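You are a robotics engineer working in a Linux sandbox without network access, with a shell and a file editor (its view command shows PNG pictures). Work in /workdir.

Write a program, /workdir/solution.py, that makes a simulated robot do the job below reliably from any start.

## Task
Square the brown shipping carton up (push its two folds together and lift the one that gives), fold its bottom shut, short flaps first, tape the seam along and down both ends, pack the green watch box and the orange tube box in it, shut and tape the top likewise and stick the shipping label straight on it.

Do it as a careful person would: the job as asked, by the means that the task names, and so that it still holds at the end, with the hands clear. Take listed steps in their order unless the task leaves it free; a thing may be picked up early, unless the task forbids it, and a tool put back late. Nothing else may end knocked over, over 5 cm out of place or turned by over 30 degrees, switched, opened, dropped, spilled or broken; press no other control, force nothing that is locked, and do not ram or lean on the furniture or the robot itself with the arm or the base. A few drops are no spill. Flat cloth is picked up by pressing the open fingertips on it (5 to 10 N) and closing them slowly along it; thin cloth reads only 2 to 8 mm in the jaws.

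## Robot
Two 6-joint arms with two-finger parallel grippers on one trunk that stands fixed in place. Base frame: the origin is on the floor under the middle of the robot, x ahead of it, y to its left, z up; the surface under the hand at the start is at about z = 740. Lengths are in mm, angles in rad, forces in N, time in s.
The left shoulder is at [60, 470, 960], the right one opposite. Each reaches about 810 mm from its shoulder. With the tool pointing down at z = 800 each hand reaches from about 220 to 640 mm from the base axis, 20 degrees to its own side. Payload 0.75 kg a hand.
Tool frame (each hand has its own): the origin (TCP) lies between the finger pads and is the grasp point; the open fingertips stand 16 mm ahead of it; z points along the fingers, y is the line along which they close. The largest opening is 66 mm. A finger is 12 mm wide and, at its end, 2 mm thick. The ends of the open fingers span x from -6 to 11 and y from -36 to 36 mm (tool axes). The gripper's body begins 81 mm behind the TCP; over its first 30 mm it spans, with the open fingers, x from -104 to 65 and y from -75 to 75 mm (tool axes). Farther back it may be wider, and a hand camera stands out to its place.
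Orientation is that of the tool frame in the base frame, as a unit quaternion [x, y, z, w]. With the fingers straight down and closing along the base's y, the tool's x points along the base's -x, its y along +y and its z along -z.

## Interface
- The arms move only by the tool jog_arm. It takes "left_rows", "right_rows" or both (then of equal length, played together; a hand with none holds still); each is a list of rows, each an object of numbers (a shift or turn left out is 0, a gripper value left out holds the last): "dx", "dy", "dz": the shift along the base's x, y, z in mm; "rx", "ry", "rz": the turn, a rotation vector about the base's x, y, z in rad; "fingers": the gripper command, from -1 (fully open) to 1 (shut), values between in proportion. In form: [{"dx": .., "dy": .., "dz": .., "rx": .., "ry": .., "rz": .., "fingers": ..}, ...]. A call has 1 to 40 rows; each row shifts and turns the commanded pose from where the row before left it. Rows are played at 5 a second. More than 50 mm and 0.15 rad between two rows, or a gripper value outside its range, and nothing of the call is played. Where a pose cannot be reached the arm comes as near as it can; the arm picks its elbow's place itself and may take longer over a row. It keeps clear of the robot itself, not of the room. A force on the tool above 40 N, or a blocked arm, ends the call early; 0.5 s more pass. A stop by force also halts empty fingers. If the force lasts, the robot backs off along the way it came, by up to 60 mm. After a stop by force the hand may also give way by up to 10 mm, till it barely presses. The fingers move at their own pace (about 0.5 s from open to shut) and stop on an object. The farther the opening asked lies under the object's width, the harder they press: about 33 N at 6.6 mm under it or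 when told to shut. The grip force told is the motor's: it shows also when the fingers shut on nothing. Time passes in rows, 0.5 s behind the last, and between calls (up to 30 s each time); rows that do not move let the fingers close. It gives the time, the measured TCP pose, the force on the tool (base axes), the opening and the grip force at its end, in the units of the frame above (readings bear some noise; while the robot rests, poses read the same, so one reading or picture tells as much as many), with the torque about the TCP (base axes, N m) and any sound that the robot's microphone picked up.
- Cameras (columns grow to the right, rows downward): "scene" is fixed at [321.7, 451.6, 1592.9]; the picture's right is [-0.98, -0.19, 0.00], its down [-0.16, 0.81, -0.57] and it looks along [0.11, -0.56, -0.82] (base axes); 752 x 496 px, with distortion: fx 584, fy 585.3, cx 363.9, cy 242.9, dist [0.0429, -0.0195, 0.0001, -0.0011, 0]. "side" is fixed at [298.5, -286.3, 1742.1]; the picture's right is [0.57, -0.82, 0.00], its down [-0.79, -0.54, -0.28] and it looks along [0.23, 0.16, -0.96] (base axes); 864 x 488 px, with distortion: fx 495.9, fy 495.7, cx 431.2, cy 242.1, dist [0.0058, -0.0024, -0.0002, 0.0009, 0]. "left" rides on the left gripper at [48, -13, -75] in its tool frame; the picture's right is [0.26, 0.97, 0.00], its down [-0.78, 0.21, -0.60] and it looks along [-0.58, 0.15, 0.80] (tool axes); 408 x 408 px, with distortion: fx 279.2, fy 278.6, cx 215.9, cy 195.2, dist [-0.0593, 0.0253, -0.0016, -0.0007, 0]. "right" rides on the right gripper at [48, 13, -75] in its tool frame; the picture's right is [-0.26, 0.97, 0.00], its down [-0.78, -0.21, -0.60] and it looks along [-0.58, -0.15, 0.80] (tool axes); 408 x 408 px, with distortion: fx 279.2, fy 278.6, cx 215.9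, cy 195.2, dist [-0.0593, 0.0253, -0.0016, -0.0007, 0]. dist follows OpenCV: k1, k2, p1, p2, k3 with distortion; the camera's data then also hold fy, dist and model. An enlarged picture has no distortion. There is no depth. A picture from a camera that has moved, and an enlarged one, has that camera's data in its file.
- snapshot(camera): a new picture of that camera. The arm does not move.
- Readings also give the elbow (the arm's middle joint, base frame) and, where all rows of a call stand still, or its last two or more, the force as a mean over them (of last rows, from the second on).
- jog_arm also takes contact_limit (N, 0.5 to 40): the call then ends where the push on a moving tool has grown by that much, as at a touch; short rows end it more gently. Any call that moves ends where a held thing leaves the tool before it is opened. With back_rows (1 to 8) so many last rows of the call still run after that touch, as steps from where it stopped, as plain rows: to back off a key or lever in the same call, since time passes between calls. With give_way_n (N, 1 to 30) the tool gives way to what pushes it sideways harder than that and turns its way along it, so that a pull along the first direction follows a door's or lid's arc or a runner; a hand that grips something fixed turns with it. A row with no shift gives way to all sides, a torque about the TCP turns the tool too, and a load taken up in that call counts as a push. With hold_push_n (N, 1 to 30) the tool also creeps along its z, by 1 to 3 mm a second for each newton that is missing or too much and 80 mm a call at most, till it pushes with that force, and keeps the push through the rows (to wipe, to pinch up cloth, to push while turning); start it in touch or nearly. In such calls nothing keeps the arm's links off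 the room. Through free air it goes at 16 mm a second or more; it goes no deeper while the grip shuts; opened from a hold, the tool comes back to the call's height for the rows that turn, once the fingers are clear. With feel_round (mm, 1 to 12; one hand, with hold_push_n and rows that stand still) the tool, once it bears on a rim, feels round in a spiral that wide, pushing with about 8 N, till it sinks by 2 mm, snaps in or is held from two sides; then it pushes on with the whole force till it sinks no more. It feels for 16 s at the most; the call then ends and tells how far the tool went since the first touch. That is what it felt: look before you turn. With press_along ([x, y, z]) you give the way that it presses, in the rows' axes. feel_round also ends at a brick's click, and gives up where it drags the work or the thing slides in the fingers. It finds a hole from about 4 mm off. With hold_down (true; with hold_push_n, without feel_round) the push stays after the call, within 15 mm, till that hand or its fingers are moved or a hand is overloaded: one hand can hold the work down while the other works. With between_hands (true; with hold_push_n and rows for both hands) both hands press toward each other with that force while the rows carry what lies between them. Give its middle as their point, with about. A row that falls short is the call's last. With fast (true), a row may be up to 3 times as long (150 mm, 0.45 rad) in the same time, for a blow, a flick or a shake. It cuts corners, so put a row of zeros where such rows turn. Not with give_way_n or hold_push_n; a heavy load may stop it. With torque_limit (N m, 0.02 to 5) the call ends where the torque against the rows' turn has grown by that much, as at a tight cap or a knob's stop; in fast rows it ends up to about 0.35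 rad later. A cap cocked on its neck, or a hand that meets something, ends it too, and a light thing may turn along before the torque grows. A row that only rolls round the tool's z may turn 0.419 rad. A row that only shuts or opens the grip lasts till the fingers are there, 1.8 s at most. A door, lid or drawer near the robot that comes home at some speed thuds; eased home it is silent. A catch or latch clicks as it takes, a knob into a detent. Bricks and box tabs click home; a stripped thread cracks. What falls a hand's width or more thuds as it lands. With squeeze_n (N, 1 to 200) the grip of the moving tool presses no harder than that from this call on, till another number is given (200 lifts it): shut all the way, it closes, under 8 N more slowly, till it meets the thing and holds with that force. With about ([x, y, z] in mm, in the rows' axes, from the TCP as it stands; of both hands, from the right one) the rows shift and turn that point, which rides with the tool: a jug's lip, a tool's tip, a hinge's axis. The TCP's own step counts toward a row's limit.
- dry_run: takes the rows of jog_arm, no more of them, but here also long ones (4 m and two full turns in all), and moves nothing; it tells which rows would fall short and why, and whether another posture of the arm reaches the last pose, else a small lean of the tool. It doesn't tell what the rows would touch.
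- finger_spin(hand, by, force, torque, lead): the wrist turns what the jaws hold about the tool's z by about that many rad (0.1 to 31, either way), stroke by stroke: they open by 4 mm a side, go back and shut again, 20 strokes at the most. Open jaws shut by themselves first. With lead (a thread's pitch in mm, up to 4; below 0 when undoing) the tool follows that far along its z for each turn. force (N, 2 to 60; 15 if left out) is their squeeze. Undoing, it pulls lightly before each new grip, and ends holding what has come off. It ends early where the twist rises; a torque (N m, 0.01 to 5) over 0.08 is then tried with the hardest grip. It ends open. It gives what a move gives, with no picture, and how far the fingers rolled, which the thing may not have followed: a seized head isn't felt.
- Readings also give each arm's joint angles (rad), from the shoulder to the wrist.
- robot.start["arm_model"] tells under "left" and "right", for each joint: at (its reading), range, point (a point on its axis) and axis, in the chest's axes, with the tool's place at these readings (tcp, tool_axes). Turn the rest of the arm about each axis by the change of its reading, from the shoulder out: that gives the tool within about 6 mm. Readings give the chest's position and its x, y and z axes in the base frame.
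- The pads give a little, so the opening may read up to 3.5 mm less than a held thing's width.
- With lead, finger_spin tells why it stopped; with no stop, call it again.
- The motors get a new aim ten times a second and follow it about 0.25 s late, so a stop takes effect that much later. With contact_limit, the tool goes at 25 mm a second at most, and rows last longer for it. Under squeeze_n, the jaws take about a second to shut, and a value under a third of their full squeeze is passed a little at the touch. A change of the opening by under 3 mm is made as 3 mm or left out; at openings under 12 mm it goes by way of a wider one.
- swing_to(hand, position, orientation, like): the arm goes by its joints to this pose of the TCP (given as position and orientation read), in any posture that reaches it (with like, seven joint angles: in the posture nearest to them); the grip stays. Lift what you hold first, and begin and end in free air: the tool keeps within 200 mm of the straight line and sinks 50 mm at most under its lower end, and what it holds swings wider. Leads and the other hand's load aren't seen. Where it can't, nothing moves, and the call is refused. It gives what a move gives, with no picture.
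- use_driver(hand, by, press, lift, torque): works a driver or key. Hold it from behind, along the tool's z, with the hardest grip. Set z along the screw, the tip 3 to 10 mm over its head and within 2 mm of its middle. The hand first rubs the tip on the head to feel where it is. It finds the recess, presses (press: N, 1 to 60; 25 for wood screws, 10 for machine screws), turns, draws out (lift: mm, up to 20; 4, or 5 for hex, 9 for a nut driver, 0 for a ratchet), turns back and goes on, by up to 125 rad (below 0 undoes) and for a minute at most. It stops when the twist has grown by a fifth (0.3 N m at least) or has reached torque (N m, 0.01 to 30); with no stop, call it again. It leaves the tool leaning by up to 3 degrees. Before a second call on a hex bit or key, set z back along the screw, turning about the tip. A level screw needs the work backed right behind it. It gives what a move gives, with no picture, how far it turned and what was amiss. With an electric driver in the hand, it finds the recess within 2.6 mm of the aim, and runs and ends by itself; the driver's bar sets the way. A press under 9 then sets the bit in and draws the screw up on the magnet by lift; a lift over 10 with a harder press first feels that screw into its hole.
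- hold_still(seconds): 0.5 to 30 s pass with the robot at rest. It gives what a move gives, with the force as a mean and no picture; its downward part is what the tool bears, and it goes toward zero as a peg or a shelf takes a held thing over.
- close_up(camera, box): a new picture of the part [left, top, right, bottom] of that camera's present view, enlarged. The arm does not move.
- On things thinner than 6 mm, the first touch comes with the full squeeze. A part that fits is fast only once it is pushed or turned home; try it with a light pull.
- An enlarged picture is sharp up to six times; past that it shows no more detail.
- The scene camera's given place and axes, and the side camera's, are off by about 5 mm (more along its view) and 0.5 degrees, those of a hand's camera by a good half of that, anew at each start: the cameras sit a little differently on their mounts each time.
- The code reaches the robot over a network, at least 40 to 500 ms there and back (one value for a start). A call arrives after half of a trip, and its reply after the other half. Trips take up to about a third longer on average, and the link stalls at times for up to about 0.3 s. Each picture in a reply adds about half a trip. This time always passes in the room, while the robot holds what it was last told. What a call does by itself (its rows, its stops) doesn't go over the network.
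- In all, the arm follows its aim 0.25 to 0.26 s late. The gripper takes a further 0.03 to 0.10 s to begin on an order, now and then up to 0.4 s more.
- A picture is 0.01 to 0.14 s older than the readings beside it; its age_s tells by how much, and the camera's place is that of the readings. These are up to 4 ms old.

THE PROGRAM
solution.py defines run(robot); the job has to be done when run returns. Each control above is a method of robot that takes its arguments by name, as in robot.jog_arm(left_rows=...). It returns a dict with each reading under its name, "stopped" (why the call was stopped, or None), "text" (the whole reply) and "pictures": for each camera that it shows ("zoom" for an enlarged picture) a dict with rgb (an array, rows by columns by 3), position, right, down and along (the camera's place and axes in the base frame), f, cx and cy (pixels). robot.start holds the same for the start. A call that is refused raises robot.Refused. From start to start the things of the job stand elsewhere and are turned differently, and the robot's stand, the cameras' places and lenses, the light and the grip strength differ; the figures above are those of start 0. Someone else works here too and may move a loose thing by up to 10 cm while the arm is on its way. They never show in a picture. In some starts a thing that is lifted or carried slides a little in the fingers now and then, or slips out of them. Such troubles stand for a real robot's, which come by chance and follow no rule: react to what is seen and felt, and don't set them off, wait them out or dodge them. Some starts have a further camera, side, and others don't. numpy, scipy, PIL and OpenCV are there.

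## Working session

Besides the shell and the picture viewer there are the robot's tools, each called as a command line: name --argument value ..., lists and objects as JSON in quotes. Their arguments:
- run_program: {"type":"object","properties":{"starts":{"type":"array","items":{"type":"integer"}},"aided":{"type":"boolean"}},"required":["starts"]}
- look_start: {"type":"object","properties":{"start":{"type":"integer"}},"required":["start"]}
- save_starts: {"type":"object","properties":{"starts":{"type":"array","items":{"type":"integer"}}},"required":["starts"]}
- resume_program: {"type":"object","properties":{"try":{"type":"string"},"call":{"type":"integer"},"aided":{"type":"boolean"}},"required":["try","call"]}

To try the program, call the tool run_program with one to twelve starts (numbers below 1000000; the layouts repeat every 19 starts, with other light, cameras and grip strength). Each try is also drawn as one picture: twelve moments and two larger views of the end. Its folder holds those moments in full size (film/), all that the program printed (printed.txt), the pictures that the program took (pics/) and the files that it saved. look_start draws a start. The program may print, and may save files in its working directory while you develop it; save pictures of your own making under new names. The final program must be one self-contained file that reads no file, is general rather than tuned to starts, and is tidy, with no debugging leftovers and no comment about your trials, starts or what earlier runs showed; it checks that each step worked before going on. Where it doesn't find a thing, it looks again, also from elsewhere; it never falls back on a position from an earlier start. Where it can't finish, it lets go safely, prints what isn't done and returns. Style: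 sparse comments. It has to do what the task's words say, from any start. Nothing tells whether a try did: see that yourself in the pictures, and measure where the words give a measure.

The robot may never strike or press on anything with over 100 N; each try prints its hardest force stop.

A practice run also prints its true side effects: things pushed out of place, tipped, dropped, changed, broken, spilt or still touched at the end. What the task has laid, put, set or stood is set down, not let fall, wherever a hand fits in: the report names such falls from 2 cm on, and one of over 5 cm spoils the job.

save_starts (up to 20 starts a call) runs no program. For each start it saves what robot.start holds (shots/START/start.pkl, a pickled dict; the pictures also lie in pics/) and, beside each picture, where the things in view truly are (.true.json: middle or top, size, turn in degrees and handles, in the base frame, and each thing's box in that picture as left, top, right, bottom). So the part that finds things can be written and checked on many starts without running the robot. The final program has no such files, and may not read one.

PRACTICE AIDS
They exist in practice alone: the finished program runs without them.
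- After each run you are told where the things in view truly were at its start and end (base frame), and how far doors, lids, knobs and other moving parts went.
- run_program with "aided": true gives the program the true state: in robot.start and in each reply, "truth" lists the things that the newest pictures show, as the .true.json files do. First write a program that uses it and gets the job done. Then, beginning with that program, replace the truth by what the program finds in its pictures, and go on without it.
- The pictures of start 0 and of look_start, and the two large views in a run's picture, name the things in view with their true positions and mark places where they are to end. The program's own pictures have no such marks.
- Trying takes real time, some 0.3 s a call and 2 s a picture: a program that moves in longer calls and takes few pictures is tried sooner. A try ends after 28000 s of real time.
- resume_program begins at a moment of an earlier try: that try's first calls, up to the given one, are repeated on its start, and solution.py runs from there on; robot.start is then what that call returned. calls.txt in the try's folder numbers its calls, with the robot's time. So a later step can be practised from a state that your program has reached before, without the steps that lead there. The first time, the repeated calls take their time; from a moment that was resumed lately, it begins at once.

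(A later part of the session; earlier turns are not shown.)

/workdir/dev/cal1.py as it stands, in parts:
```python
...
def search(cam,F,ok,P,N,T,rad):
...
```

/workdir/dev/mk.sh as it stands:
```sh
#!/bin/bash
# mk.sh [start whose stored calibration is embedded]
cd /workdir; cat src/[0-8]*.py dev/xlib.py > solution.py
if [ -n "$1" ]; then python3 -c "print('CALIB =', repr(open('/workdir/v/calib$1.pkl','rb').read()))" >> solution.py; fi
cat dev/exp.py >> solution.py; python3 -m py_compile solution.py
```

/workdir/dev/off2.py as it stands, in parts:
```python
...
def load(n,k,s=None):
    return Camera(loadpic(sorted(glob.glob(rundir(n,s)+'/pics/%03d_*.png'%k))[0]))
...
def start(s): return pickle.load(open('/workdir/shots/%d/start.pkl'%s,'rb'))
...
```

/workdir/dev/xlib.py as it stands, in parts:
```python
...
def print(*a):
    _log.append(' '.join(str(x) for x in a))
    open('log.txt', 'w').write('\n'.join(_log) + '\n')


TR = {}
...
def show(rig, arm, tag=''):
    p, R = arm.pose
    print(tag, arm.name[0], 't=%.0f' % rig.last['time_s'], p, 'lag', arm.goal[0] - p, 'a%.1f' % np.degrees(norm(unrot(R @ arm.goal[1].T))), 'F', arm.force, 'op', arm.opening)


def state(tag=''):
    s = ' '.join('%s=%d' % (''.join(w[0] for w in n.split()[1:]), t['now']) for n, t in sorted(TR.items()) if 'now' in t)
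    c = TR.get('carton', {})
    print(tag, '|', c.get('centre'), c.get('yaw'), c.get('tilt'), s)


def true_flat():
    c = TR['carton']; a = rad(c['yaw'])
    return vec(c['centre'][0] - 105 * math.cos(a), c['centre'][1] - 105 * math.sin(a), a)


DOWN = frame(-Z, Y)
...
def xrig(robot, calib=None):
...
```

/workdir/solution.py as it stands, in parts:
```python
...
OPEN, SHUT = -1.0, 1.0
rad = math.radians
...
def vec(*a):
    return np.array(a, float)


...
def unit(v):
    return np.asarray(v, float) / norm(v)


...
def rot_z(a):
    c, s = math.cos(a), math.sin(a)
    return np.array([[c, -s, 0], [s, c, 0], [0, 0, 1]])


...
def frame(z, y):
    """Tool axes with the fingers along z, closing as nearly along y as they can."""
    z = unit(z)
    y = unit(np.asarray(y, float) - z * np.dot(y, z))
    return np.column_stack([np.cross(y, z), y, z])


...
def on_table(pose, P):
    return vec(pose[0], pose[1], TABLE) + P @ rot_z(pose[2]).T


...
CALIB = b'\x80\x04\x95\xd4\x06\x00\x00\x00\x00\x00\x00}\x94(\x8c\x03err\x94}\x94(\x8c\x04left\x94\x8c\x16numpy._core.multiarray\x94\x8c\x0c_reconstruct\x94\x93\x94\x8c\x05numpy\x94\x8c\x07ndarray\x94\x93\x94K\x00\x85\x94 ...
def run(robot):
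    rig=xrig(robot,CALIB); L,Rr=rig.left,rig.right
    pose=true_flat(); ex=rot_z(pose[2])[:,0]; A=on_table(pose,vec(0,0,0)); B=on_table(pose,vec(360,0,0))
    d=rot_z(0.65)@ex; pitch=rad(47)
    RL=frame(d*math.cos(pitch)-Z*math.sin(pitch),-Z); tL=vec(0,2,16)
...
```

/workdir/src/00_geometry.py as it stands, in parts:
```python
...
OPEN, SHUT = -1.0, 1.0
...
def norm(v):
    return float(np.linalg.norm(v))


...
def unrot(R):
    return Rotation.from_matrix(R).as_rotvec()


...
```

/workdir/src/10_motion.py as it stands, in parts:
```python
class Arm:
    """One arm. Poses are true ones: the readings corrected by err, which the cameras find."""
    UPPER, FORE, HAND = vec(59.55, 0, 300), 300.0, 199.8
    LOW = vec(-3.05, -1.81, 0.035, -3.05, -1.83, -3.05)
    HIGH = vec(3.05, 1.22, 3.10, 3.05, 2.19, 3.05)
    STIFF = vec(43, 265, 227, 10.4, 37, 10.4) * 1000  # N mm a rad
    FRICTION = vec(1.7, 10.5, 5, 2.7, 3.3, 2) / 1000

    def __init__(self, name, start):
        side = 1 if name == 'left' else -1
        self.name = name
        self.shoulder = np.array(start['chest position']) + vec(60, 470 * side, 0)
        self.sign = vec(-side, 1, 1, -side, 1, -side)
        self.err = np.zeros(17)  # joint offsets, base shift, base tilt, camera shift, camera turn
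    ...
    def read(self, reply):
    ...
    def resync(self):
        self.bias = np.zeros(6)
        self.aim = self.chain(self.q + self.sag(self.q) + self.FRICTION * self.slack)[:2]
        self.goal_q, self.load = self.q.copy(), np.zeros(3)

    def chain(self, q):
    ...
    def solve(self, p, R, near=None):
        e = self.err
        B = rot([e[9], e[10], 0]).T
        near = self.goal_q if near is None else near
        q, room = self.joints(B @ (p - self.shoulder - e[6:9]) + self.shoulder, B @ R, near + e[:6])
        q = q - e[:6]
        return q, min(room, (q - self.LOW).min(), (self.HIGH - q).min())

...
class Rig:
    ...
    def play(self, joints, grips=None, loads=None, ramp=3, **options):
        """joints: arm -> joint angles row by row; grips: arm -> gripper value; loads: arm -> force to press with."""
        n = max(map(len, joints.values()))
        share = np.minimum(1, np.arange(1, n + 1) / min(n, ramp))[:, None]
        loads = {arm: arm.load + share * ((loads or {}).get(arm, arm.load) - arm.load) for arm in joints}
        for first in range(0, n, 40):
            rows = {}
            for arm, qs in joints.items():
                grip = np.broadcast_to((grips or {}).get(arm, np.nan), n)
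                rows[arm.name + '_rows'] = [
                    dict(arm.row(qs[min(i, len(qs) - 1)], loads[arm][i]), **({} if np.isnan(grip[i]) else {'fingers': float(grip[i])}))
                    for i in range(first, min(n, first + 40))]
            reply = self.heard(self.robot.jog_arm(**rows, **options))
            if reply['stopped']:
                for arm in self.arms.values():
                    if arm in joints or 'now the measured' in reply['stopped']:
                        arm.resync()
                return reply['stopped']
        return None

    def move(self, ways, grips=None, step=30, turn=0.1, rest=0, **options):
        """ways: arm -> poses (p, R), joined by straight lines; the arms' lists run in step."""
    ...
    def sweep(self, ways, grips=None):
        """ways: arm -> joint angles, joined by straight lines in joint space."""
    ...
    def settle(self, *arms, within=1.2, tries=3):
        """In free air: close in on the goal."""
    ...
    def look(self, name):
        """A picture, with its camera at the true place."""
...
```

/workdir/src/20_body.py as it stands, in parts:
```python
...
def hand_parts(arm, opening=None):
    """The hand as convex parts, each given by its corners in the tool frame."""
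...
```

```bash
cd /workdir; sed -i 's/STIFF = vec(43, 265, 227, 10.4, 37, 10.4)/STIFF = vec(80, 480, 400, 65, 85, 15)/' src/10_motion.py
python3 - <<'E'
s=open('/workdir/dev/xlib.py').read()
s=s.replace("'%s=%d' %","'%s=%.0f' %")
s+='''

def ang(n):
    return TR['carton ' + n]['now']


def tip_pose(P, R, t):
    return np.asarray(P, float) - R @ t, R


def pointing(d, pitch):
    return unit(d) * math.cos(pitch) - Z * math.sin(pitch)


NEAR = vec(0.6, 0.4, 1.3, 0, 1.2, 0)
'''
open('/workdir/dev/xlib.py','w').write(s)
E
cat > dev/exp.py <<'E'
def run(robot):
    rig=xrig(robot,CALIB); L,Rr=rig.left,rig.right
    pose=true_flat(); C=rot_z(pose[2]); ex,ey=C[:,0],C[:,1]; W=lambda *p:on_table(pose,vec(*p))
    RL=frame(pointing(rot_z(0.4)@ex,rad(55)),ey); tL=vec(0,0,16)
    z=pointing(ey,rad(46)); RR=frame(z,np.cross(z,-Z)); tR=vec(-6,0,16); print(RL,RR)
    L.tip,Rr.tip=tL,tR
    pl=lambda *p:tip_pose(W(*p),RL,tL); pr=lambda *p:tip_pose(W(*p),RR,tR)
    def tips(tag):
        print(tag,'L',(L.pose[0]+L.pose[1]@tL-W(0,0,0))@C,'R',(Rr.pose[0]+Rr.pose[1]@tR-W(0,0,0))@C,'F',L.force,Rr.force); state('     ')
    rig.sweep({L:[L.solve(*pl(25,25,130),NEAR)[0]],Rr:[Rr.solve(*pr(135,-138,130),NEAR)[0]]},{L:SHUT,Rr:SHUT}); print(L.q,Rr.q)
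    rig.move({L:[pl(25,25,12)],Rr:[pr(135,-138,12)]}); rig.settle(L,Rr)
    rig.move({L:[pl(25,25,7)],Rr:[pr(135,-136,9)]},loads={L:-10*Z}); tips('ready')
    rig.move({Rr:[pr(135,-120,9)]},step=6); tips('in'); rig.look('right')
    for a,r in ((8,71),(16,70),(25,68),(45,62),(60,58)):
        rig.move({Rr:[pr(135,-49-r*math.cos(rad(a)),9+r*math.sin(rad(a)))]},step=8); tips(a)
    rig.move({Rr:[pr(135,-140,50)]}); tips('back'); robot.hold_still(seconds=2); rig.look('scene'); tips('rest')
    rig.move({Rr:[pr(135,-120,20),pr(135,-85,45),pr(135,-49,65)]},step=15); tips('90')
    rig.move({Rr:[pr(135,-140,50)]}); tips('back'); robot.hold_still(seconds=2); rig.look('scene'); tips('rest')
    rig.move({Rr:[pr(135,-120,20),pr(135,-85,45),pr(135,-49,65),pr(135,-20,60)]},step=15); tips('120')
    rig.move({Rr:[pr(135,-140,50)]}); tips('back'); robot.hold_still(seconds=2); rig.look('scene'); tips('rest')
E
dev/mk.sh 0
```

```text
(no output)
```

run_program --starts '[0]' --aided true

```text
start 0: the program ran to its end; ended at 34 s after 24 calls; force stops 0; side effects: post carton left is still touched; picture: runs/015_start0/film.png
truly, at the start (base frame, mm): brown shipping carton middle [430.0, -148.0, 742.0], turned -90.0 degrees; green watch box middle [455.0, 100.0, 770.0], turned -77.0 degrees; brown shipping carton inside top [383.0, -148.0, 818.0], turned -90.0 degrees; orange tube box middle [483.0, 223.0, 768.0], turned 162.0 degrees; shipping label middle [604.0, 140.0, 815.0], turned -90.0 degrees; brown shipping carton left bottom flap middle [343.0, -118.0, 748.0], turned to 0.0 degrees (shut 90.0, open 0.0); brown shipping carton front bottom flap middle [339.0, -148.0, 742.0], turned to 0.0 degrees (shut 90.0, open 0.0); brown shipping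 carton left wall middle [430.0, -118.0, 748.0], turned to 2.0 degrees (shut 90.0, open 0.0); brown shipping carton back bottom flap middle [340.0, -298.0, 751.0], turned to 0.0 degrees (shut 90.0, open 0.0); order board middle [420.0, 170.0, 744.0], turned -90.0 degrees; brown shipping carton back wall middle [431.0, -298.0, 751.0], turned to 178.0 degrees (shut 90.0, open 0.0); brown shipping carton left top flap middle [517.0, -117.0, 748.0], turned to 0.0 degrees (shut 90.0, open 0.0); brown shipping carton front top flap middle [522.0, -147.0, 742.0], turned to 0.0 degrees (shut 90.0, open 0.0); brown shipping carton back top flap middle [523.0, -297.0, 751.0], turned to 0.0 degrees (shut 90.0, open 0.0)
truly, at the end (base frame, mm): brown shipping carton middle [431.0, -149.0, 742.0], turned -90.0 degrees; green watch box middle [455.0, 100.0, 770.0], turned -77.0 degrees; brown shipping carton inside top [384.0, -149.0, 818.0], turned -90.0 degrees; orange tube box middle [483.0, 223.0, 768.0], turned 162.0 degrees; shipping label middle [604.0, 140.0, 815.0], turned -90.0 degrees; brown shipping carton left wall middle [431.0, -118.0, 748.0], turned to 2.0 degrees (shut 90.0, open 0.0); brown shipping carton left top flap middle [518.0, -118.0, 748.0], turned to 0.0 degrees (shut 90.0, open 0.0); brown shipping carton front top flap middle [522.0, -148.0, 742.0], turned to 0.0 degrees (shut 90.0, open 0.0); brown shipping carton left bottom flap middle [343.0, -119.0, 748.0], turned to 0.0 degrees (shut 90.0, open 0.0); brown shipping carton front bottom flap middle [340.0, -149.0, 742.0], turned to 0.0 degrees (shut 90.0, open 0.0); brown shipping carton back bottom flap middle [340.0, -299.0, 751.0], turned to 0.0 degrees (shut 90.0, open 0.0); order board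 middle [420.0, 170.0, 744.0], turned -90.0 degrees; brown shipping carton back wall middle [431.0, -298.0, 751.0], turned to 178.0 degrees (shut 90.0, open 0.0); brown shipping carton back top flap middle [523.0, -298.0, 751.0], turned to 0.0 degrees (shut 90.0, open 0.0); label feeder middle [630.0, 140.0, 777.0], turned -90.0 degrees; carton leaflet middle [845.0, -170.0, 873.0], turned -90.0 degrees
truly, parts that move: brown shipping carton left bottom flap turns from 90 (shut) to 0 (open) degrees: 0 at the start, 0 to 0 on the way, 0 at the end; brown shipping carton front bottom flap turns from 90 (shut) to 0 (open) degrees: 0 at the start, 0 to 0 on the way, 0 at the end; brown shipping carton left wall turns from 90 (shut) to 0 (open) degrees: 2 at the start, 2 to 2 on the way, 2 at the end; brown shipping carton back bottom flap turns from 90 (shut) to 0 (open) degrees: 0 at the start, 0 to 0 on the way, 0 at the end; brown shipping carton back wall turns from 90 (shut) to 0 (open) degrees: 178 at the start, 178 to 178 on the way, 178 at the end; brown shipping carton left top flap turns from 90 (shut) to 0 (open) degrees: 0 at the start, 0 to 0 on the way, 0 at the end; brown shipping carton front top flap turns from 90 (shut) to 0 (open) degrees: 0 at the start, 0 to 0 on the way, 0 at the end; brown shipping carton back top flap turns from 90 (shut) to 0 (open) degrees: 0 at the start, 0 to 0 on the way, 0 at the end
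```

```bash
cd /workdir; dev/lg | sed 's/bbf=0 btf=0 bw=178//'
```

```text
[[-0.   1.   0.2]
 [ 0.8  0.1 -0.5]
 [-0.5  0.2 -0.8]] [[-0.7 -0.   0.7]
 [-0.   1.   0. ]
 [-0.7 -0.  -0.7]]
[ 0.9  0.8  1.   0.3  0.8 -0.8] [ 1.3  0.2  2.3 -1.1  0.8  2.1]
  NOTE right hand out of reach, approached as far as the arm can: row 2 (row 2: the arm would meet the robot's body; short by 8.0 mm and 0.0 rad)
  NOTE right hand out of reach, approached as far as the arm can: row 1 (row 1: the arm would meet the robot's body; short by 40.0 mm and 0.017 rad)
  NOTE right hand out of reach, approached as far as the arm can: row 1 (row 1: the arm would meet the robot's body; short by 21.0 mm and 0.017 rad)
  NOTE right hand out of reach, approached as far as the arm can: row 1 (row 1: the arm would meet the robot's body; short by 13.0 mm and 0.017 rad)
  NOTE right hand out of reach, approached as far as the arm can: row 1 (row 1: the arm would meet the robot's body; short by 4.0 mm and 0.0 rad)
ready L [24.3 23.5 11.8] R [ 136.4 -136.4   74.5] F [-2.1  1.3 10.7] [-0.4  0.8  1.1]
      | [430.0, -148.0, 742.0] -90.0 0  fbf=0 ftf=0 lbf=0 ltf=0 lw=2
in L [24.5 23.7 11.7] R [ 139.1 -124.    75.5] F [-0.7  1.6 12.1] [-0.9 -1.8  0.5]
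      | [431.0, -148.0, 742.0] -90.0 0  fbf=0 ftf=0 lbf=0 ltf=0 lw=2
8 L [24.6 23.7 11.7] R [ 134.  -121.5   91.5] F [-0.2  0.8 13.7] [ 0.1 -0.2 -3.4]
      | [431.0, -148.0, 742.0] -90.0 0  fbf=0 ftf=0 lbf=0 ltf=0 lw=2 rbf=-0
16 L [24.6 23.8 11.8] R [ 132.2 -116.8  106.1] F [-0.3 -0.1 12.3] [ 0.  -0.2 -1.9]
      | [431.0, -148.0, 742.0] -90.0 0  fbf=0 ftf=0 lbf=0 ltf=0 lw=2 rbf=-0
25 L [24.6 23.8 11.8] R [ 126.9 -107.6  121.5] F [ 0.1  1.  11.8] [ 0.   0.2 -3.1]
      | [431.0, -148.0, 742.0] -90.0 0  fbf=0 ftf=0 lbf=0 ltf=0 lw=2 rbf=-0
45 L [24.6 23.8 11.8] R [123.6 -85.8 144.4] F [-0.4  0.3 12.1] [ 0.2  0.1 -1.9]
      | [431.0, -148.0, 742.0] -90.0 0  fbf=0 ftf=0 lbf=0 ltf=0 lw=2 rbf=-0
60 L [24.7 23.9 11.8] R [122.5 -72.1 153.1] F [ 0.  -0.6 11.4] [-1.1  0.3 -2.6]
      | [431.0, -148.0, 742.0] -90.0 0  fbf=0 ftf=0 lbf=0 ltf=0 lw=2 rbf=-0
back L [24.7 23.9 11.8] R [ 123.1 -131.7  162.2] F [ 1.6  0.  12. ] [ 2.5  3.8 -2.4]
      | [431.0, -148.0, 742.0] -90.0 0  fbf=0 ftf=0 lbf=0 ltf=0 lw=2 rbf=-0
rest L [24.7 23.9 11.8] R [ 123.1 -131.7  162.2] F [ 1.6  0.  12. ] [ 2.5  3.8 -2.4]
      | [431.0, -148.0, 742.0] -90.0 0  fbf=0 ftf=0 lbf=0 ltf=0 lw=2 rbf=-0
90 L [24.7 23.9 11.8] R [122.9 -40.4 187.1] F [ 0.3 -1.2 11.3] [ 0.2 -1.6 -2.1]
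      | [431.0, -148.0, 742.0] -90.0 0  fbf=0 ftf=0 lbf=0 ltf=0 lw=2 rbf=-0
back L [24.7 23.9 11.8] R [ 124.5 -131.5  175.2] F [ 1.5  1.2 11.2] [ 1.5  3.  -1.6]
      | [431.0, -148.0, 742.0] -90.0 0  fbf=0 ftf=0 lbf=0 ltf=0 lw=2 rbf=-0
rest L [24.7 23.9 11.8] R [ 124.5 -131.5  175.2] F [ 1.5  1.2 11.2] [ 1.5  3.  -1.6]
      | [431.0, -149.0, 742.0] -90.0 0  fbf=0 ftf=0 lbf=0 ltf=0 lw=2 rbf=-0
120 L [24.7 23.9 11.8] R [125.7 -10.9 189.7] F [-0.7 -0.3 11.8] [-2.1 -2.4  0.1]
      | [431.0, -149.0, 742.0] -90.0 0  fbf=0 ftf=0 lbf=0 ltf=0 lw=2 rbf=-0
back L [24.7 24.  11.9] R [ 119.5 -130.1  183.9] F [-0.5  0.5 11.1] [ 0.6  4.  -1.3]
      | [431.0, -149.0, 742.0] -90.0 0  fbf=0 ftf=0 lbf=0 ltf=0 lw=2 rbf=-0
rest L [24.7 24.  11.9] R [ 119.5 -130.1  183.9] F [-0.5  0.5 11.1] [ 0.6  4.  -1.3]
      | [431.0, -149.0, 742.0] -90.0 0  fbf=0 ftf=0 lbf=0 ltf=0 lw=2 rbf=-0
```

```bash
cd /workdir; cat > dev/exp.py <<'E'
def run(robot):
    rig=xrig(robot); L,Rr=rig.left,rig.right
    rig.sweep({L:[L.solve(vec(380,470,1100),DOWN,NEAR)[0]]})
    rng=np.random.default_rng(0); out=[]
    def rows(p0,R0,p1,R1,n):
        d=np.r_[p1-p0,unrot(R1@R0.T)]/n
        return [dict(zip(('dx','dy','dz','rx','ry','rz'),map(float,d)))]*n
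    p0,R0=Rr.pose
    k=0
    while k<70:
        az=rng.uniform(-0.6,1.8); pitch=rad(rng.choice([0,20,35,45,60,75,90])); roll=rng.choice([0,1,2,3])*math.pi/2
        z=pointing(vec(math.cos(az),math.sin(az),0),pitch); R=frame(z,vec(-math.sin(az),math.cos(az),0))@rot_z(roll)
        y=rng.uniform(-420,-50); h=rng.choice([760,800,850,900])
        p1=vec(480,y,h); p2=vec(130,y,h)
        qs=[Rr.solve(p1+(p2-p1)*t,R,NEAR) for t in (0,0.3,0.6)]
        if min(r for q,r in qs)<0.05 or min(q[4] for q,r in qs)<0.3: continue
        k+=1
        r=robot.dry_run(right_rows=rows(p0,R0,p1,R,1)+rows(p1,R,p2,R,35))
        out.append((p1,R,r['text']))
    print(out[0][2]); print(out[1][2]); print(out[2][2]); print([k for k in r])
    pickle.dump(out,open('dry.pkl','wb'))
E
dev/mk.sh
```

```text
(no output)
```

run_program --starts '[0]' --aided true

```text
start 0: the program ran to its end; ended at 15 s after 71 calls; force stops 0; side effects: none; picture: runs/016_start0/film.png
truly, at the start (base frame, mm): brown shipping carton middle [430.0, -148.0, 742.0], turned -90.0 degrees; green watch box middle [455.0, 100.0, 770.0], turned -77.0 degrees; brown shipping carton inside top [383.0, -148.0, 818.0], turned -90.0 degrees; orange tube box middle [483.0, 223.0, 768.0], turned 162.0 degrees; shipping label middle [604.0, 140.0, 815.0], turned -90.0 degrees; brown shipping carton left bottom flap middle [343.0, -118.0, 748.0], turned to 0.0 degrees (shut 90.0, open 0.0); brown shipping carton front bottom flap middle [339.0, -148.0, 742.0], turned to 0.0 degrees (shut 90.0, open 0.0); brown shipping carton left wall middle [430.0, -118.0, 748.0], turned to 2.0 degrees (shut 90.0, open 0.0); brown shipping carton back bottom flap middle [340.0, -298.0, 751.0],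 turned to 0.0 degrees (shut 90.0, open 0.0); order board middle [420.0, 170.0, 744.0], turned -90.0 degrees; brown shipping carton back wall middle [431.0, -298.0, 751.0], turned to 178.0 degrees (shut 90.0, open 0.0); brown shipping carton left top flap middle [517.0, -117.0, 748.0], turned to 0.0 degrees (shut 90.0, open 0.0); brown shipping carton front top flap middle [522.0, -147.0, 742.0], turned to 0.0 degrees (shut 90.0, open 0.0); brown shipping carton back top flap middle [523.0, -297.0, 751.0], turned to 0.0 degrees (shut 90.0, open 0.0)
truly, at the end (base frame, mm): brown shipping carton middle [430.0, -148.0, 742.0], turned -90.0 degrees; green watch box middle [455.0, 100.0, 770.0], turned -77.0 degrees; brown shipping carton inside top [383.0, -148.0, 818.0], turned -90.0 degrees; orange tube box middle [483.0, 223.0, 768.0], turned 162.0 degrees; shipping label middle [604.0, 140.0, 815.0], turned -90.0 degrees; brown shipping carton left bottom flap middle [343.0, -118.0, 748.0], turned to 0.0 degrees (shut 90.0, open 0.0); brown shipping carton front bottom flap middle [339.0, -148.0, 742.0], turned to 0.0 degrees (shut 90.0, open 0.0); brown shipping carton left wall middle [430.0, -118.0, 748.0], turned to 2.0 degrees (shut 90.0, open 0.0); brown shipping carton back bottom flap middle [340.0, -298.0, 751.0], turned to 0.0 degrees (shut 90.0, open 0.0); brown shipping carton back wall middle [431.0, -298.0, 751.0], turned to 178.0 degrees (shut 90.0, open 0.0); brown shipping carton left top flap middle [517.0, -117.0, 748.0], turned to 0.0 degrees (shut 90.0, open 0.0); brown shipping carton front top flap middle [522.0, -147.0, 742.0], turned to 0.0 degrees (shut 90.0, open 0.0); brown shipping carton back top flap middle [523.0, -297.0, 751.0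], turned to 0.0 degrees (shut 90.0, open 0.0)
truly, parts that move: brown shipping carton left bottom flap turns from 90 (shut) to 0 (open) degrees: 0 at the start, 0 to 0 on the way, 0 at the end; brown shipping carton front bottom flap turns from 90 (shut) to 0 (open) degrees: 0 at the start, 0 to 0 on the way, 0 at the end; brown shipping carton left wall turns from 90 (shut) to 0 (open) degrees: 2 at the start, 2 to 2 on the way, 2 at the end; brown shipping carton back bottom flap turns from 90 (shut) to 0 (open) degrees: 0 at the start, 0 to 0 on the way, 0 at the end; brown shipping carton back wall turns from 90 (shut) to 0 (open) degrees: 178 at the start, 178 to 178 on the way, 178 at the end; brown shipping carton left top flap turns from 90 (shut) to 0 (open) degrees: 0 at the start, 0 to 0 on the way, 0 at the end; brown shipping carton front top flap turns from 90 (shut) to 0 (open) degrees: 0 at the start, 0 to 0 on the way, 0 at the end; brown shipping carton back top flap turns from 90 (shut) to 0 (open) degrees: 0 at the start, 0 to 0 on the way, 0 at the end
```

```bash
cd /workdir; dev/lg | cut -c1-700
```

```text
right hand would fall short: row 22, 23, 24, 25, 26, 27, 28, 29, 30, 31, 32, 33, 34, 35, 36 (row 22: the arm would meet the robot's body; short by 10.0 mm and 0.0 rad; no clear posture reaches the last pose from here)
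right hand would fall short: row 27, 28, 29, 30, 31, 32, 33, 34, 35, 36 (row 27: the arm would meet the robot's body; short by 12.0 mm and 0.0 rad; no clear posture reaches the last pose from here; it does with the tool turned by [-0.367, 0.087, -0.367] rad about the base axes)
right hand would fall short: row 29, 30, 31, 32, 33, 34, 35, 36 (row 29: joint 6 at its end (1 is at the shoulder); short by 6.0 mm and 0.0 rad; no clear posture reaches the last pose from here)
['stopped', 'text', 'right hand would fall short', 'truth', 'pictures']
```

```bash
cd /workdir; cat > dev/dry1.py <<'E'
exec(open('/workdir/dev/off2.py').read())
import re
out=pickle.load(open('runs/016_start0/dry.pkl','rb')); arm=Arm('right',start(0))
L=[]
for p1,R,t in out:
    m=re.search(r'\(row (\d+): ([^;]*); short by ([\d.]+)',t)
    if not m: print('ok',p1,R[:,2]); continue
    n=int(m[1]); 
    if 'body' not in m[2] or n<2: print('   ',n,m[2]); continue
    p=p1+vec(-10*(n-1)+float(m[3]),0,0); q=arm.solve(p,R,vec(0.6,0.4,1.3,0,1.2,0))[0]; _,_,e,w=arm.chain(q)
    parts=[p+c@R.T for c in hand_parts(arm,66)]
    # distance of each part to a box x<150,z<835
    def dist(P):
        P=np.vstack([P]+[(P[i]*t+P*(1-t)) for i in range(len(P)) for t in (.25,.5,.75)])
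        d=np.c_[P[:,0]-150,P[:,2]-835]; return np.where(d.max(1)>0,np.linalg.norm(np.maximum(d,0),axis=1),d.max(1)).min()
    L.append((round(math.degrees(math.asin(-R[2,2]))),p.astype(int),w.astype(int),R[:,0],[int(dist(P)) for P in parts],q[2]))
for l in sorted(L,key=lambda l:(l[0],l[1][2])): print(l[0],l[1],'w',l[2],'x',l[3],l[4],'%.1f'%l[5])
E
python3 dev/dry1.py
```

```text
    29 joint 6 at its end (1 is at the shoulder)
    29 joint 6 at its end (1 is at the shoulder)
    1 joint 6 at its end (1 is at the shoulder)
ok [ 480.  -334.7  900. ] [ 0.  0. -1.]
ok [ 480.  -171.4  900. ] [ 0.  0. -1.]
    28 joint 6 at its end (1 is at the shoulder)
    1 joint 4 at its end (1 is at the shoulder)
ok [480.  -76.9 850. ] [ 0. -0. -1.]
    1 joint 6 at its end (1 is at the shoulder)
    27 joint 6 at its end (1 is at the shoulder)
    1 joint 6 at its end (1 is at the shoulder)
ok [ 480.  -328.6  900. ] [ 0.  0. -1.]
ok [ 480.  -225.4  900. ] [ 0.2  0.2 -1. ]
ok [ 480.  -208.6  900. ] [ 0.7 -0.3 -0.7]
ok [ 480.  -197.2  900. ] [ 0.5 -0.1 -0.9]
ok [ 480.  -136.6  900. ] [ 0.4  0.3 -0.9]
    1 joint 6 at its end (1 is at the shoulder)
    1 joint 6 at its end (1 is at the shoulder)
ok [ 480.  -300.8  850. ] [ 0.  0. -1.]
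    25 joint 6 at its end (1 is at the shoulder)
ok [480.  -59.6 900. ] [ 0.2  0.1 -1. ]
    1 joint 6 at its end (1 is at the shoulder)
ok [480.  -88.2 900. ] [ 0.  0. -1.]
ok [ 480.  -316.4  900. ] [ 0.8 -0.2 -0.6]
ok [ 480.  -154.8  850. ] [ 0.6 -0.4 -0.7]
0 [ 253 -279  760] w [ 233 -478  760] x [-1.   0.1 -0. ] [63, 63, 55, 27, 124, 46] 2.4
0 [ 398 -180  800] w [ 207 -121  800] x [0. 0. 1.] [149, 180, 101, 145, 100, 21] 1.8
0 [ 232 -195  900] w [ 188 -390  900] x [-0.  0.  1.] [102, 33, 30, 115, 21, 30] 2.8
0 [ 317 -155  900] w [ 123 -104  900] x [0. 0. 1.] [77, 102, 37, 119, 19, 30] 2.0
0 [ 261 -368  900] w [ 186 -553  900] x [-0.9  0.4 -0. ] [110, 50, 29, 63, 95, 25] 2.8
0 [ 253 -337  900] w [ 198 -529  900] x [-0.  0.  1.] [117, 35, 30, 124, 34, 30] 2.8
20 [ 272 -252  760] w [ 303 -437  828] x [1.  0.2 0. ] [105, 100, 96, 166, 15, 106] 2.4
20 [ 219 -356  800] w [ 260 -539  868] x [-1.  -0.2 -0. ] [52, 56, 49, 17, 119, 62] 2.6
20 [ 218 -292  850] w [ 207 -480  918] x [0.  0.3 0.9] [96, 5, 6, 94, 28, 33] 2.8
20 [237 -65 850] w [ 195 -248  918] x [0.1 0.3 0.9] [100, 11, 6, 101, 18, 32] 2.4
20 [ 205 -321  900] w [ 159 -503  968] x [-0.1 -0.3 -0.9] [54, 90, 56, 26, 127, 76] 3.0
20 [ 214 -373  900] w [ 206 -561  968] x [-0.  -0.3 -0.9] [55, 110, 56, 40, 130, 78] 2.8
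20 [ 189 -331  900] w [ 187 -519  968] x [-1.  0. -0.] [96, 22, 18, 84, 98, 71] 2.9
35 [ 268 -240  760] w [ 302 -400  874] x [1.  0.2 0. ] [104, 93, 90, 163, 11, 105] 2.4
35 [ 339 -225  850] w [ 181 -181  964] x [ 0.6 -0.2  0.8] [94, 121, 76, 158, 0, 82] 2.2
35 [ 252 -285  850] w [  90 -256  964] x [-0.2 -1.   0. ] [2, 101, -2, 35, 45, 56] 2.6
45 [ 280 -404  760] w [ 195 -517  901] x [-0.8  0.6 -0. ] [84, 40, 15, 34, 84, 20] 2.8
45 [ 242 -108  760] w [ 250 -249  901] x [-1.  -0.1 -0. ] [62, 64, 58, 27, 129, 63] 2.3
45 [328 -93 760] w [206 -20 901] x [ 0.6 -0.4  0.7] [72, 126, 39, 126, 2, 38] 1.5
45 [227 -58 850] w [109  19 991] x [-0.6 -0.8  0. ] [0, 89, 11, 41, 60, 78] 1.4
45 [ 191 -311  850] w [ 177 -451  991] x [-0.1 -0.7 -0.7] [5, 73, 39, 15, 100, 82] 2.9
60 [ 294 -171  760] w [ 195 -187  933] x [ 0.2 -1.   0. ] [38, 127, 10, 76, 41, 43] 2.2
60 [ 260 -236  760] w [ 251 -335  933] x [0.1 0.9 0.5] [137, 33, 28, 106, 65, 65] 2.5
60 [ 258 -385  800] w [ 225 -479  973] x [0.3 0.8 0.5] [118, 24, 17, 111, 27, 71] 2.8
60 [ 242 -155  800] w [ 145 -128  973] x [-0.8  0.2 -0.5] [40, 18, 12, 0, 91, 60] 2.1
60 [ 246 -205  800] w [ 155 -164  973] x [-0.8  0.4 -0.5] [51, 16, 9, 6, 91, 60] 2.2
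60 [213 -75 850] w [ 136 -139 1023] x [-0.6  0.8 -0. ] [81, 6, 38, 70, 80, 107] 2.1
75 [ 258 -100  760] w [ 236 -147  952] x [-0.4 -0.9 -0.3] [22, 117, 16, 45, 86, 60] 2.0
75 [ 221 -112  760] w [ 210 -163  952] x [-1.   0.2 -0. ] [43, 22, 17, 1, 95, 46] 2.1
75 [ 248 -100  800] w [ 196 -107  992] x [ 0.1 -1.   0. ] [14, 114, 13, 62, 49, 83] 1.9
75 [ 223 -142  800] w [ 174 -160  992] x [-0.9 -0.3 -0.3] [17, 47, 23, 11, 92, 81] 2.2
75 [ 210 -129  850] w [ 167 -158 1042] x [-0.6  0.8 -0. ] [82, 14, 63, 78, 96, 130] 2.1
75 [ 220 -392  850] w [ 189 -434 1042] x [0.6 0.8 0.3] [88, 27, 73, 116, 66, 131] 2.8
75 [ 195 -247  850] w [ 184 -297 1042] x [-1.   0.2 -0. ] [46, 23, 63, 77, 113, 130] 2.6
90 [ 242 -100  760] w [ 242 -100  959] x [ 0.2 -1.  -0. ] [17, 119, 12, 68, 45, 72] 1.8
90 [215 -60 760] w [215 -60 959] x [-1.  -0.1 -0. ] [25, 37, 20, -4, 96, 60] 1.7
90 [217 -94 760] w [216 -94 959] x [-1.  -0.2 -0. ] [24, 41, 20, -2, 97, 60] 1.9
90 [ 239 -393  760] w [ 239 -393  959] x [ 1.  -0.3  0. ] [38, 68, 33, 114, 10, 70] 2.7
90 [ 239 -162  760] w [ 238 -162  959] x [-0. -1. -0.] [18, 121, 13, 59, 60, 73] 2.1
90 [ 218 -364  800] w [ 218 -364  999] x [ 0.9 -0.4  0. ] [18, 61, 35, 91, 50, 96] 2.7
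90 [ 223 -190  800] w [ 223 -190  999] x [-0.8 -0.6 -0. ] [17, 71, 35, 31, 98, 97] 2.2
90 [ 230 -330  800] w [ 230 -330  999] x [ 0.7 -0.7  0. ] [17, 87, 35, 88, 50, 98] 2.6
90 [ 216 -144  800] w [ 216 -144  999] x [ 0.9 -0.4  0. ] [18, 58, 35, 91, 50, 96] 2.1
90 [ 237 -118  800] w [ 236 -118  999] x [0.2 1.  0. ] [113, 18, 35, 97, 57, 102] 1.9
90 [ 185 -388  850] w [ 185 -388 1049] x [ 1.  -0.1  0. ] [25, 28, 85, 105, 100, 145] 2.8
```

```bash
cd /workdir; python3 - <<'E'
s=open('src/10_motion.py').read()
s=s.replace("""            if reply['stopped']:
                for arm in self.arms.values():
                    if arm in joints or 'now the measured' in reply['stopped']:
                        arm.resync()
                return reply['stopped']
""","""            why = reply['stopped'] or ('out of reach' if 'out of reach' in reply['text'] else None)
            if why:
                for arm in self.arms.values():
                    if arm in joints or 'now the measured' in why:
                        arm.resync()
                return why
""")
open('src/10_motion.py','w').write(s)
E
cat > dev/exp.py <<'E'
def run(robot):
    rig=xrig(robot,CALIB); L,Rr=rig.left,rig.right
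    pose=true_flat(); C=rot_z(pose[2]); ex,ey=C[:,0],C[:,1]; W=lambda *p:on_table(pose,vec(*p))
    RL=frame(pointing(rot_z(0.4)@ex,rad(55)),ey); tL=vec(0,0,16)
    z=pointing(ey,rad(63)); RR=frame(z,np.cross(z,-Z)); tR=vec(-6,0,16)
    L.tip,Rr.tip=tL,tR
    pl=lambda *p:tip_pose(W(*p),RL,tL); pr=lambda *p:tip_pose(W(*p),RR,tR)
    def tips(tag):
        print(tag,'R',(Rr.pose[0]+Rr.pose[1]@tR-W(0,0,0))@C,'F',Rr.force,'lbf',ang('left bottom flap'),'lw',ang('left wall'),TR['carton']['centre'])
    def rest():
        rig.move({Rr:[pr(135,-135,60)]}); tips('back'); robot.hold_still(seconds=2); rig.look('scene'); tips('rest')
    rig.sweep({L:[L.solve(*pl(25,25,130),NEAR)[0]],Rr:[Rr.solve(*pr(135,-135,130),NEAR)[0]]},{L:SHUT,Rr:SHUT}); print(L.q,Rr.q)
    rig.move({L:[pl(25,25,12)],Rr:[pr(135,-135,12)]}); rig.settle(L,Rr)
    rig.move({L:[pl(25,25,7)],Rr:[pr(135,-134,6.5)]},loads={L:-10*Z}); tips('ready')
    rig.move({Rr:[pr(135,-121,7)]},step=6); tips('in'); rig.look('right')
    for a,r in ((8,71),(16,70),(25,68),(45,62),(60,58)):
        rig.move({Rr:[pr(135,-49-r*math.cos(rad(a)),7+r*math.sin(rad(a)))]},step=8); tips(a)
    rest()
    rig.move({Rr:[pr(135,-120,15),pr(135,-85,45),pr(135,-49,65)]},step=15); tips('90')
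    rest()
    rig.move({Rr:[pr(135,-120,20),pr(135,-85,45),pr(135,-49,65),pr(135,-20,60)]},step=15); tips('120')
    rest()
E
dev/mk.sh 0
```

```text
(no output)
```

run_program --starts '[0]' --aided true

```text
start 0: the program ran to its end; ended at 35 s after 24 calls; force stops 0; side effects: post carton left is still touched; picture: runs/017_start0/film.png
truly, at the start (base frame, mm): brown shipping carton middle [430.0, -148.0, 742.0], turned -90.0 degrees; green watch box middle [455.0, 100.0, 770.0], turned -77.0 degrees; brown shipping carton inside top [383.0, -148.0, 818.0], turned -90.0 degrees; orange tube box middle [483.0, 223.0, 768.0], turned 162.0 degrees; shipping label middle [604.0, 140.0, 815.0], turned -90.0 degrees; brown shipping carton left bottom flap middle [343.0, -118.0, 748.0], turned to 0.0 degrees (shut 90.0, open 0.0); brown shipping carton front bottom flap middle [339.0, -148.0, 742.0], turned to 0.0 degrees (shut 90.0, open 0.0); brown shipping carton left wall middle [430.0, -118.0, 748.0], turned to 2.0 degrees (shut 90.0, open 0.0); brown shipping carton back bottom flap middle [340.0, -298.0, 751.0], turned to 0.0 degrees (shut 90.0, open 0.0); order board middle [420.0, 170.0, 744.0], turned -90.0 degrees; brown shipping carton back wall middle [431.0, -298.0, 751.0], turned to 178.0 degrees (shut 90.0, open 0.0); brown shipping carton left top flap middle [517.0, -117.0, 748.0], turned to 0.0 degrees (shut 90.0, open 0.0); brown shipping carton front top flap middle [522.0, -147.0, 742.0], turned to 0.0 degrees (shut 90.0, open 0.0); brown shipping carton back top flap middle [523.0, -297.0, 751.0], turned to 0.0 degrees (shut 90.0, open 0.0)
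truly, at the end (base frame, mm): brown shipping carton middle [431.0, -148.0, 742.0], turned -89.0 degrees; green watch box middle [455.0, 100.0, 770.0], turned -77.0 degrees; brown shipping carton inside top [384.0, -149.0, 818.0], turned -89.0 degrees; orange tube box middle [483.0, 223.0, 768.0], turned 162.0 degrees; shipping label middle [604.0, 140.0, 815.0], turned -90.0 degrees; brown shipping carton left wall middle [431.0, -118.0, 748.0], turned to 2.0 degrees (shut 90.0, open 0.0); brown shipping carton left top flap middle [518.0, -117.0, 748.0], turned to 0.0 degrees (shut 90.0, open 0.0); brown shipping carton front bottom flap middle [340.0, -150.0, 742.0], turned to 0.0 degrees (shut 90.0, open 0.0); brown shipping carton left bottom flap middle [343.0, -119.0, 748.0], turned to 0.0 degrees (shut 90.0, open 0.0); brown shipping carton front top flap middle [523.0, -147.0, 742.0], turned to 0.0 degrees (shut 90.0, open 0.0); brown shipping carton back bottom flap middle [342.0, -300.0, 751.0], turned to 0.0 degrees (shut 90.0, open 0.0); brown shipping carton right bottom flap middle [346.0, -330.0, 744.0], turned to -0.0 degrees (shut 90.0, open 0.0); brown shipping carton back wall middle [433.0, -298.0, 751.0], turned to 178.0 degrees (shut 90.0, open 0.0); order board middle [420.0, 170.0, 744.0], turned -90.0 degrees; brown shipping carton back top flap middle [525.0, -297.0, 751.0], turned to 0.0 degrees (shut 90.0, open 0.0); label feeder middle [630.0, 140.0, 777.0], turned -90.0 degrees
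truly, parts that move: brown shipping carton left bottom flap turns from 90 (shut) to 0 (open) degrees: 0 at the start, 0 to 0 on the way, 0 at the end; brown shipping carton front bottom flap turns from 90 (shut) to 0 (open) degrees: 0 at the start, 0 to 0 on the way, 0 at the end; brown shipping carton left wall turns from 90 (shut) to 0 (open) degrees: 2 at the start, 2 to 2 on the way, 2 at the end; brown shipping carton back bottom flap turns from 90 (shut) to 0 (open) degrees: 0 at the start, 0 to 0 on the way, 0 at the end; brown shipping carton back wall turns from 90 (shut) to 0 (open) degrees: 178 at the start, 178 to 178 on the way, 178 at the end; brown shipping carton left top flap turns from 90 (shut) to 0 (open) degrees: 0 at the start, 0 to 0 on the way, 0 at the end; brown shipping carton front top flap turns from 90 (shut) to 0 (open) degrees: 0 at the start, 0 to 0 on the way, 0 at the end; brown shipping carton back top flap turns from 90 (shut) to 0 (open) degrees: 0 at the start, 0 to 0 on the way, 0 at the end
```

```bash
cd /workdir; dev/lg
```

```text
[ 0.9  0.8  1.   0.3  0.8 -0.8] [ 1.2  0.1  2.2 -0.6  0.8  1.5]
ready R [ 133.5 -134.7    8.3] F [-1.1 -1.9  1.7] lbf 0.0 lw 2.0 [430.0, -147.0, 742.0]
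in R [ 134.3 -132.6    6.4] F [-13.9 -13.   18.7] lbf 0.0 lw 2.0 [430.0, -147.0, 742.0]
8 R [ 134.4 -120.5   16.2] F [-0.8 -0.4 -2.7] lbf 0.0 lw 2.0 [431.0, -148.0, 742.0]
16 R [ 134.3 -116.6   25.2] F [-0.8 -0.3 -2.8] lbf 0.0 lw 2.0 [431.0, -148.0, 742.0]
25 R [ 135.6 -112.2   34.6] F [-0.2 -0.7 -3.3] lbf 0.0 lw 2.0 [431.0, -148.0, 742.0]
45 R [136.  -93.5  49.6] F [ 1.3 -0.4 -2.5] lbf 0.0 lw 2.0 [431.0, -148.0, 742.0]
60 R [137.1 -77.4  55.9] F [-0.3  0.  -2.9] lbf 0.0 lw 2.0 [431.0, -148.0, 742.0]
back R [ 133.8 -133.8   58.8] F [ 1.7  2.8 -3.1] lbf 0.0 lw 2.0 [431.0, -148.0, 742.0]
rest R [ 133.8 -133.8   58.8] F [ 1.7  2.8 -3.1] lbf 0.0 lw 2.0 [431.0, -148.0, 742.0]
90 R [136.3 -50.2  61.4] F [ 0.  -1.  -2.9] lbf 0.0 lw 2.0 [431.0, -148.0, 742.0]
back R [ 133.9 -135.3   57.1] F [ 1.5  3.  -2.6] lbf 0.0 lw 2.0 [431.0, -148.0, 742.0]
rest R [ 133.9 -135.3   57.1] F [ 1.5  3.  -2.6] lbf 0.0 lw 2.0 [431.0, -148.0, 742.0]
120 R [138.3 -21.5  58.5] F [-2.5 -2.4  1.1] lbf 0.0 lw 2.0 [431.0, -148.0, 742.0]
back R [ 135.1 -136.4   57.9] F [ 1.9  3.3 -1.8] lbf 0.0 lw 2.0 [431.0, -148.0, 742.0]
rest R [ 135.1 -136.4   57.9] F [ 1.9  3.3 -1.8] lbf 0.0 lw 2.0 [431.0, -148.0, 742.0]
```

```bash
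cd /workdir; sed -i 's/rad(63)/rad(70)/; s/pr(135,-134,6.5)/pr(135,-134,8.5)/; s/pr(135,-121,7)/pr(135,-121,8.5)/; s/,7+r\*math.sin/,8.5+r*math.sin/; s/pr(135,-135,12)/pr(135,-135,8.5)/' dev/exp.py; dev/mk.sh 0
```

```text
(no output)
```

run_program --starts '[0]' --aided true

```text
start 0: the program ran to its end; ended at 35 s after 24 calls; force stops 0; side effects: post carton left is still touched; picture: runs/018_start0/film.png
truly, at the start (base frame, mm): brown shipping carton middle [430.0, -148.0, 742.0], turned -90.0 degrees; green watch box middle [455.0, 100.0, 770.0], turned -77.0 degrees; brown shipping carton inside top [383.0, -148.0, 818.0], turned -90.0 degrees; orange tube box middle [483.0, 223.0, 768.0], turned 162.0 degrees; shipping label middle [604.0, 140.0, 815.0], turned -90.0 degrees; brown shipping carton left bottom flap middle [343.0, -118.0, 748.0], turned to 0.0 degrees (shut 90.0, open 0.0); brown shipping carton front bottom flap middle [339.0, -148.0, 742.0], turned to 0.0 degrees (shut 90.0, open 0.0); brown shipping carton left wall middle [430.0, -118.0, 748.0], turned to 2.0 degrees (shut 90.0, open 0.0); brown shipping carton back bottom flap middle [340.0, -298.0, 751.0], turned to 0.0 degrees (shut 90.0, open 0.0); order board middle [420.0, 170.0, 744.0], turned -90.0 degrees; brown shipping carton back wall middle [431.0, -298.0, 751.0], turned to 178.0 degrees (shut 90.0, open 0.0); brown shipping carton left top flap middle [517.0, -117.0, 748.0], turned to 0.0 degrees (shut 90.0, open 0.0); brown shipping carton front top flap middle [522.0, -147.0, 742.0], turned to 0.0 degrees (shut 90.0, open 0.0); brown shipping carton back top flap middle [523.0, -297.0, 751.0], turned to 0.0 degrees (shut 90.0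, open 0.0)
truly, at the end (base frame, mm): brown shipping carton middle [431.0, -147.0, 742.0], turned -89.0 degrees; green watch box middle [455.0, 100.0, 770.0], turned -77.0 degrees; brown shipping carton inside top [384.0, -148.0, 818.0], turned -89.0 degrees; orange tube box middle [483.0, 223.0, 768.0], turned 162.0 degrees; shipping label middle [604.0, 140.0, 815.0], turned -90.0 degrees; brown shipping carton left wall middle [430.0, -117.0, 748.0], turned to 2.0 degrees (shut 90.0, open 0.0); brown shipping carton left top flap middle [518.0, -115.0, 748.0], turned to 0.0 degrees (shut 90.0, open 0.0); brown shipping carton front bottom flap middle [339.0, -149.0, 742.0], turned to 0.0 degrees (shut 90.0, open 0.0); brown shipping carton left bottom flap middle [343.0, -119.0, 749.0], turned to -0.7 degrees (shut 90.0, open 0.0); brown shipping carton front top flap middle [522.0, -145.0, 742.0], turned to 0.0 degrees (shut 90.0, open 0.0); brown shipping carton back bottom flap middle [342.0, -299.0, 751.0], turned to 0.0 degrees (shut 90.0, open 0.0); brown shipping carton right bottom flap middle [347.0, -329.0, 744.0], turned to -0.0 degrees (shut 90.0, open 0.0); brown shipping carton back wall middle [434.0, -297.0, 751.0], turned to 178.0 degrees (shut 90.0, open 0.0); order board middle [420.0, 170.0, 744.0], turned -90.0 degrees; brown shipping carton back top flap middle [525.0, -295.0, 751.0], turned to 0.0 degrees (shut 90.0, open 0.0); label feeder middle [630.0, 140.0, 777.0], turned -90.0 degrees
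truly, parts that move: brown shipping carton left bottom flap turns from 90 (shut) to 0 (open) degrees: 0 at the start, -5 to 0 on the way, -0.7 at the end; brown shipping carton front bottom flap turns from 90 (shut) to 0 (open) degrees: 0 at the start, 0 to 0 on the way, 0 at the end; brown shipping carton left wall turns from 90 (shut) to 0 (open) degrees: 2 at the start, 2 to 2 on the way, 2 at the end; brown shipping carton back bottom flap turns from 90 (shut) to 0 (open) degrees: 0 at the start, 0 to 0 on the way, 0 at the end; brown shipping carton back wall turns from 90 (shut) to 0 (open) degrees: 178 at the start, 178 to 178 on the way, 178 at the end; brown shipping carton left top flap turns from 90 (shut) to 0 (open) degrees: 0 at the start, 0 to 0 on the way, 0 at the end; brown shipping carton front top flap turns from 90 (shut) to 0 (open) degrees: 0 at the start, 0 to 0 on the way, 0 at the end; brown shipping carton back top flap turns from 90 (shut) to 0 (open) degrees: 0 at the start, 0 to 0 on the way, 0 at the end
```

```bash
cd /workdir; dev/lg
```

```text
[ 0.9  0.8  1.   0.3  0.8 -0.8] [ 1.1  0.1  2.1 -0.4  0.8  1.3]
ready R [ 134.4 -134.     9.6] F [-0.7  0.2 -1. ] lbf 0.0 lw 2.0 [429.0, -146.0, 742.0]
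in R [ 134.4 -121.8    7.4] F [-2.1 -2.5  1.9] lbf 0.0 lw 2.0 [429.0, -146.0, 742.0]
8 R [ 135.2 -121.1   16.3] F [-0.4 -0.9 -4. ] lbf -5.0 lw 2.0 [430.0, -146.0, 742.0]
16 R [ 134.2 -115.7   27.2] F [-0.9 -0.7 -2.8] lbf -0.7 lw 2.0 [430.0, -146.0, 742.0]
25 R [ 135.3 -110.9   36.1] F [-0.1 -0.7 -2.6] lbf -0.7 lw 2.0 [430.0, -146.0, 742.0]
45 R [136.  -92.5  50.7] F [-0.6 -0.5 -2.9] lbf -0.7 lw 2.0 [430.0, -146.0, 742.0]
60 R [137.2 -77.4  57. ] F [-1.2 -0.6 -0.4] lbf -0.7 lw 2.0 [430.0, -146.0, 742.0]
back R [ 134.4 -133.8   57.4] F [ 1.9  3.1 -2. ] lbf -0.7 lw 2.0 [430.0, -147.0, 742.0]
rest R [ 134.4 -133.8   57.4] F [ 1.9  3.1 -2. ] lbf -0.7 lw 2.0 [430.0, -147.0, 742.0]
90 R [136.1 -49.9  61.9] F [-0.6  0.1  0. ] lbf -0.7 lw 2.0 [430.0, -147.0, 742.0]
back R [ 133.4 -135.5   56.6] F [ 1.1  3.6 -2.7] lbf -0.7 lw 2.0 [431.0, -147.0, 742.0]
rest R [ 133.4 -135.5   56.6] F [ 1.1  3.6 -2.7] lbf -0.7 lw 2.0 [431.0, -147.0, 742.0]
120 R [137.9 -21.9  58.1] F [-2.7 -3.1  0.4] lbf -0.7 lw 2.0 [431.0, -147.0, 742.0]
back R [ 135.2 -135.9   57.4] F [ 0.7  3.7 -1.8] lbf -0.7 lw 2.0 [431.0, -147.0, 742.0]
rest R [ 135.2 -135.9   57.4] F [ 0.7  3.7 -1.8] lbf -0.7 lw 2.0 [431.0, -147.0, 742.0]
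```

```bash
cd /workdir; python3 - <<'E'
s=open('dev/exp.py').read()
s=s.replace("RL=frame(pointing(rot_z(0.4)@ex,rad(55)),ey)","RL=frame(pointing(rot_z(0.4)@ex,rad(50)),rot_z(0.4)@ey)").replace("{L:SHUT,Rr:SHUT}","{L:OPEN,Rr:SHUT}")
s=s.replace("pl(25,25,","pl(62,8,").replace("pl(62,8,12)","pl(62,8,20)").replace("pl(62,8,7)","pl(62,8,13)").replace("-10*Z","-14*Z")
s=s.replace("pr(135,-121,8.5)","pr(135,-117,8.5)").replace("((8,71),(16,70),(25,68),(45,62),(60,58))","((5,68),(10,67),(16,66),(25,64),(35,62),(45,60),(60,58))")
s=s.replace("tips('rest')","tips('rest'); show(rig,L)")
open('dev/exp.py','w').write(s)
E
dev/mk.sh 0
```

```text
(no output)
```

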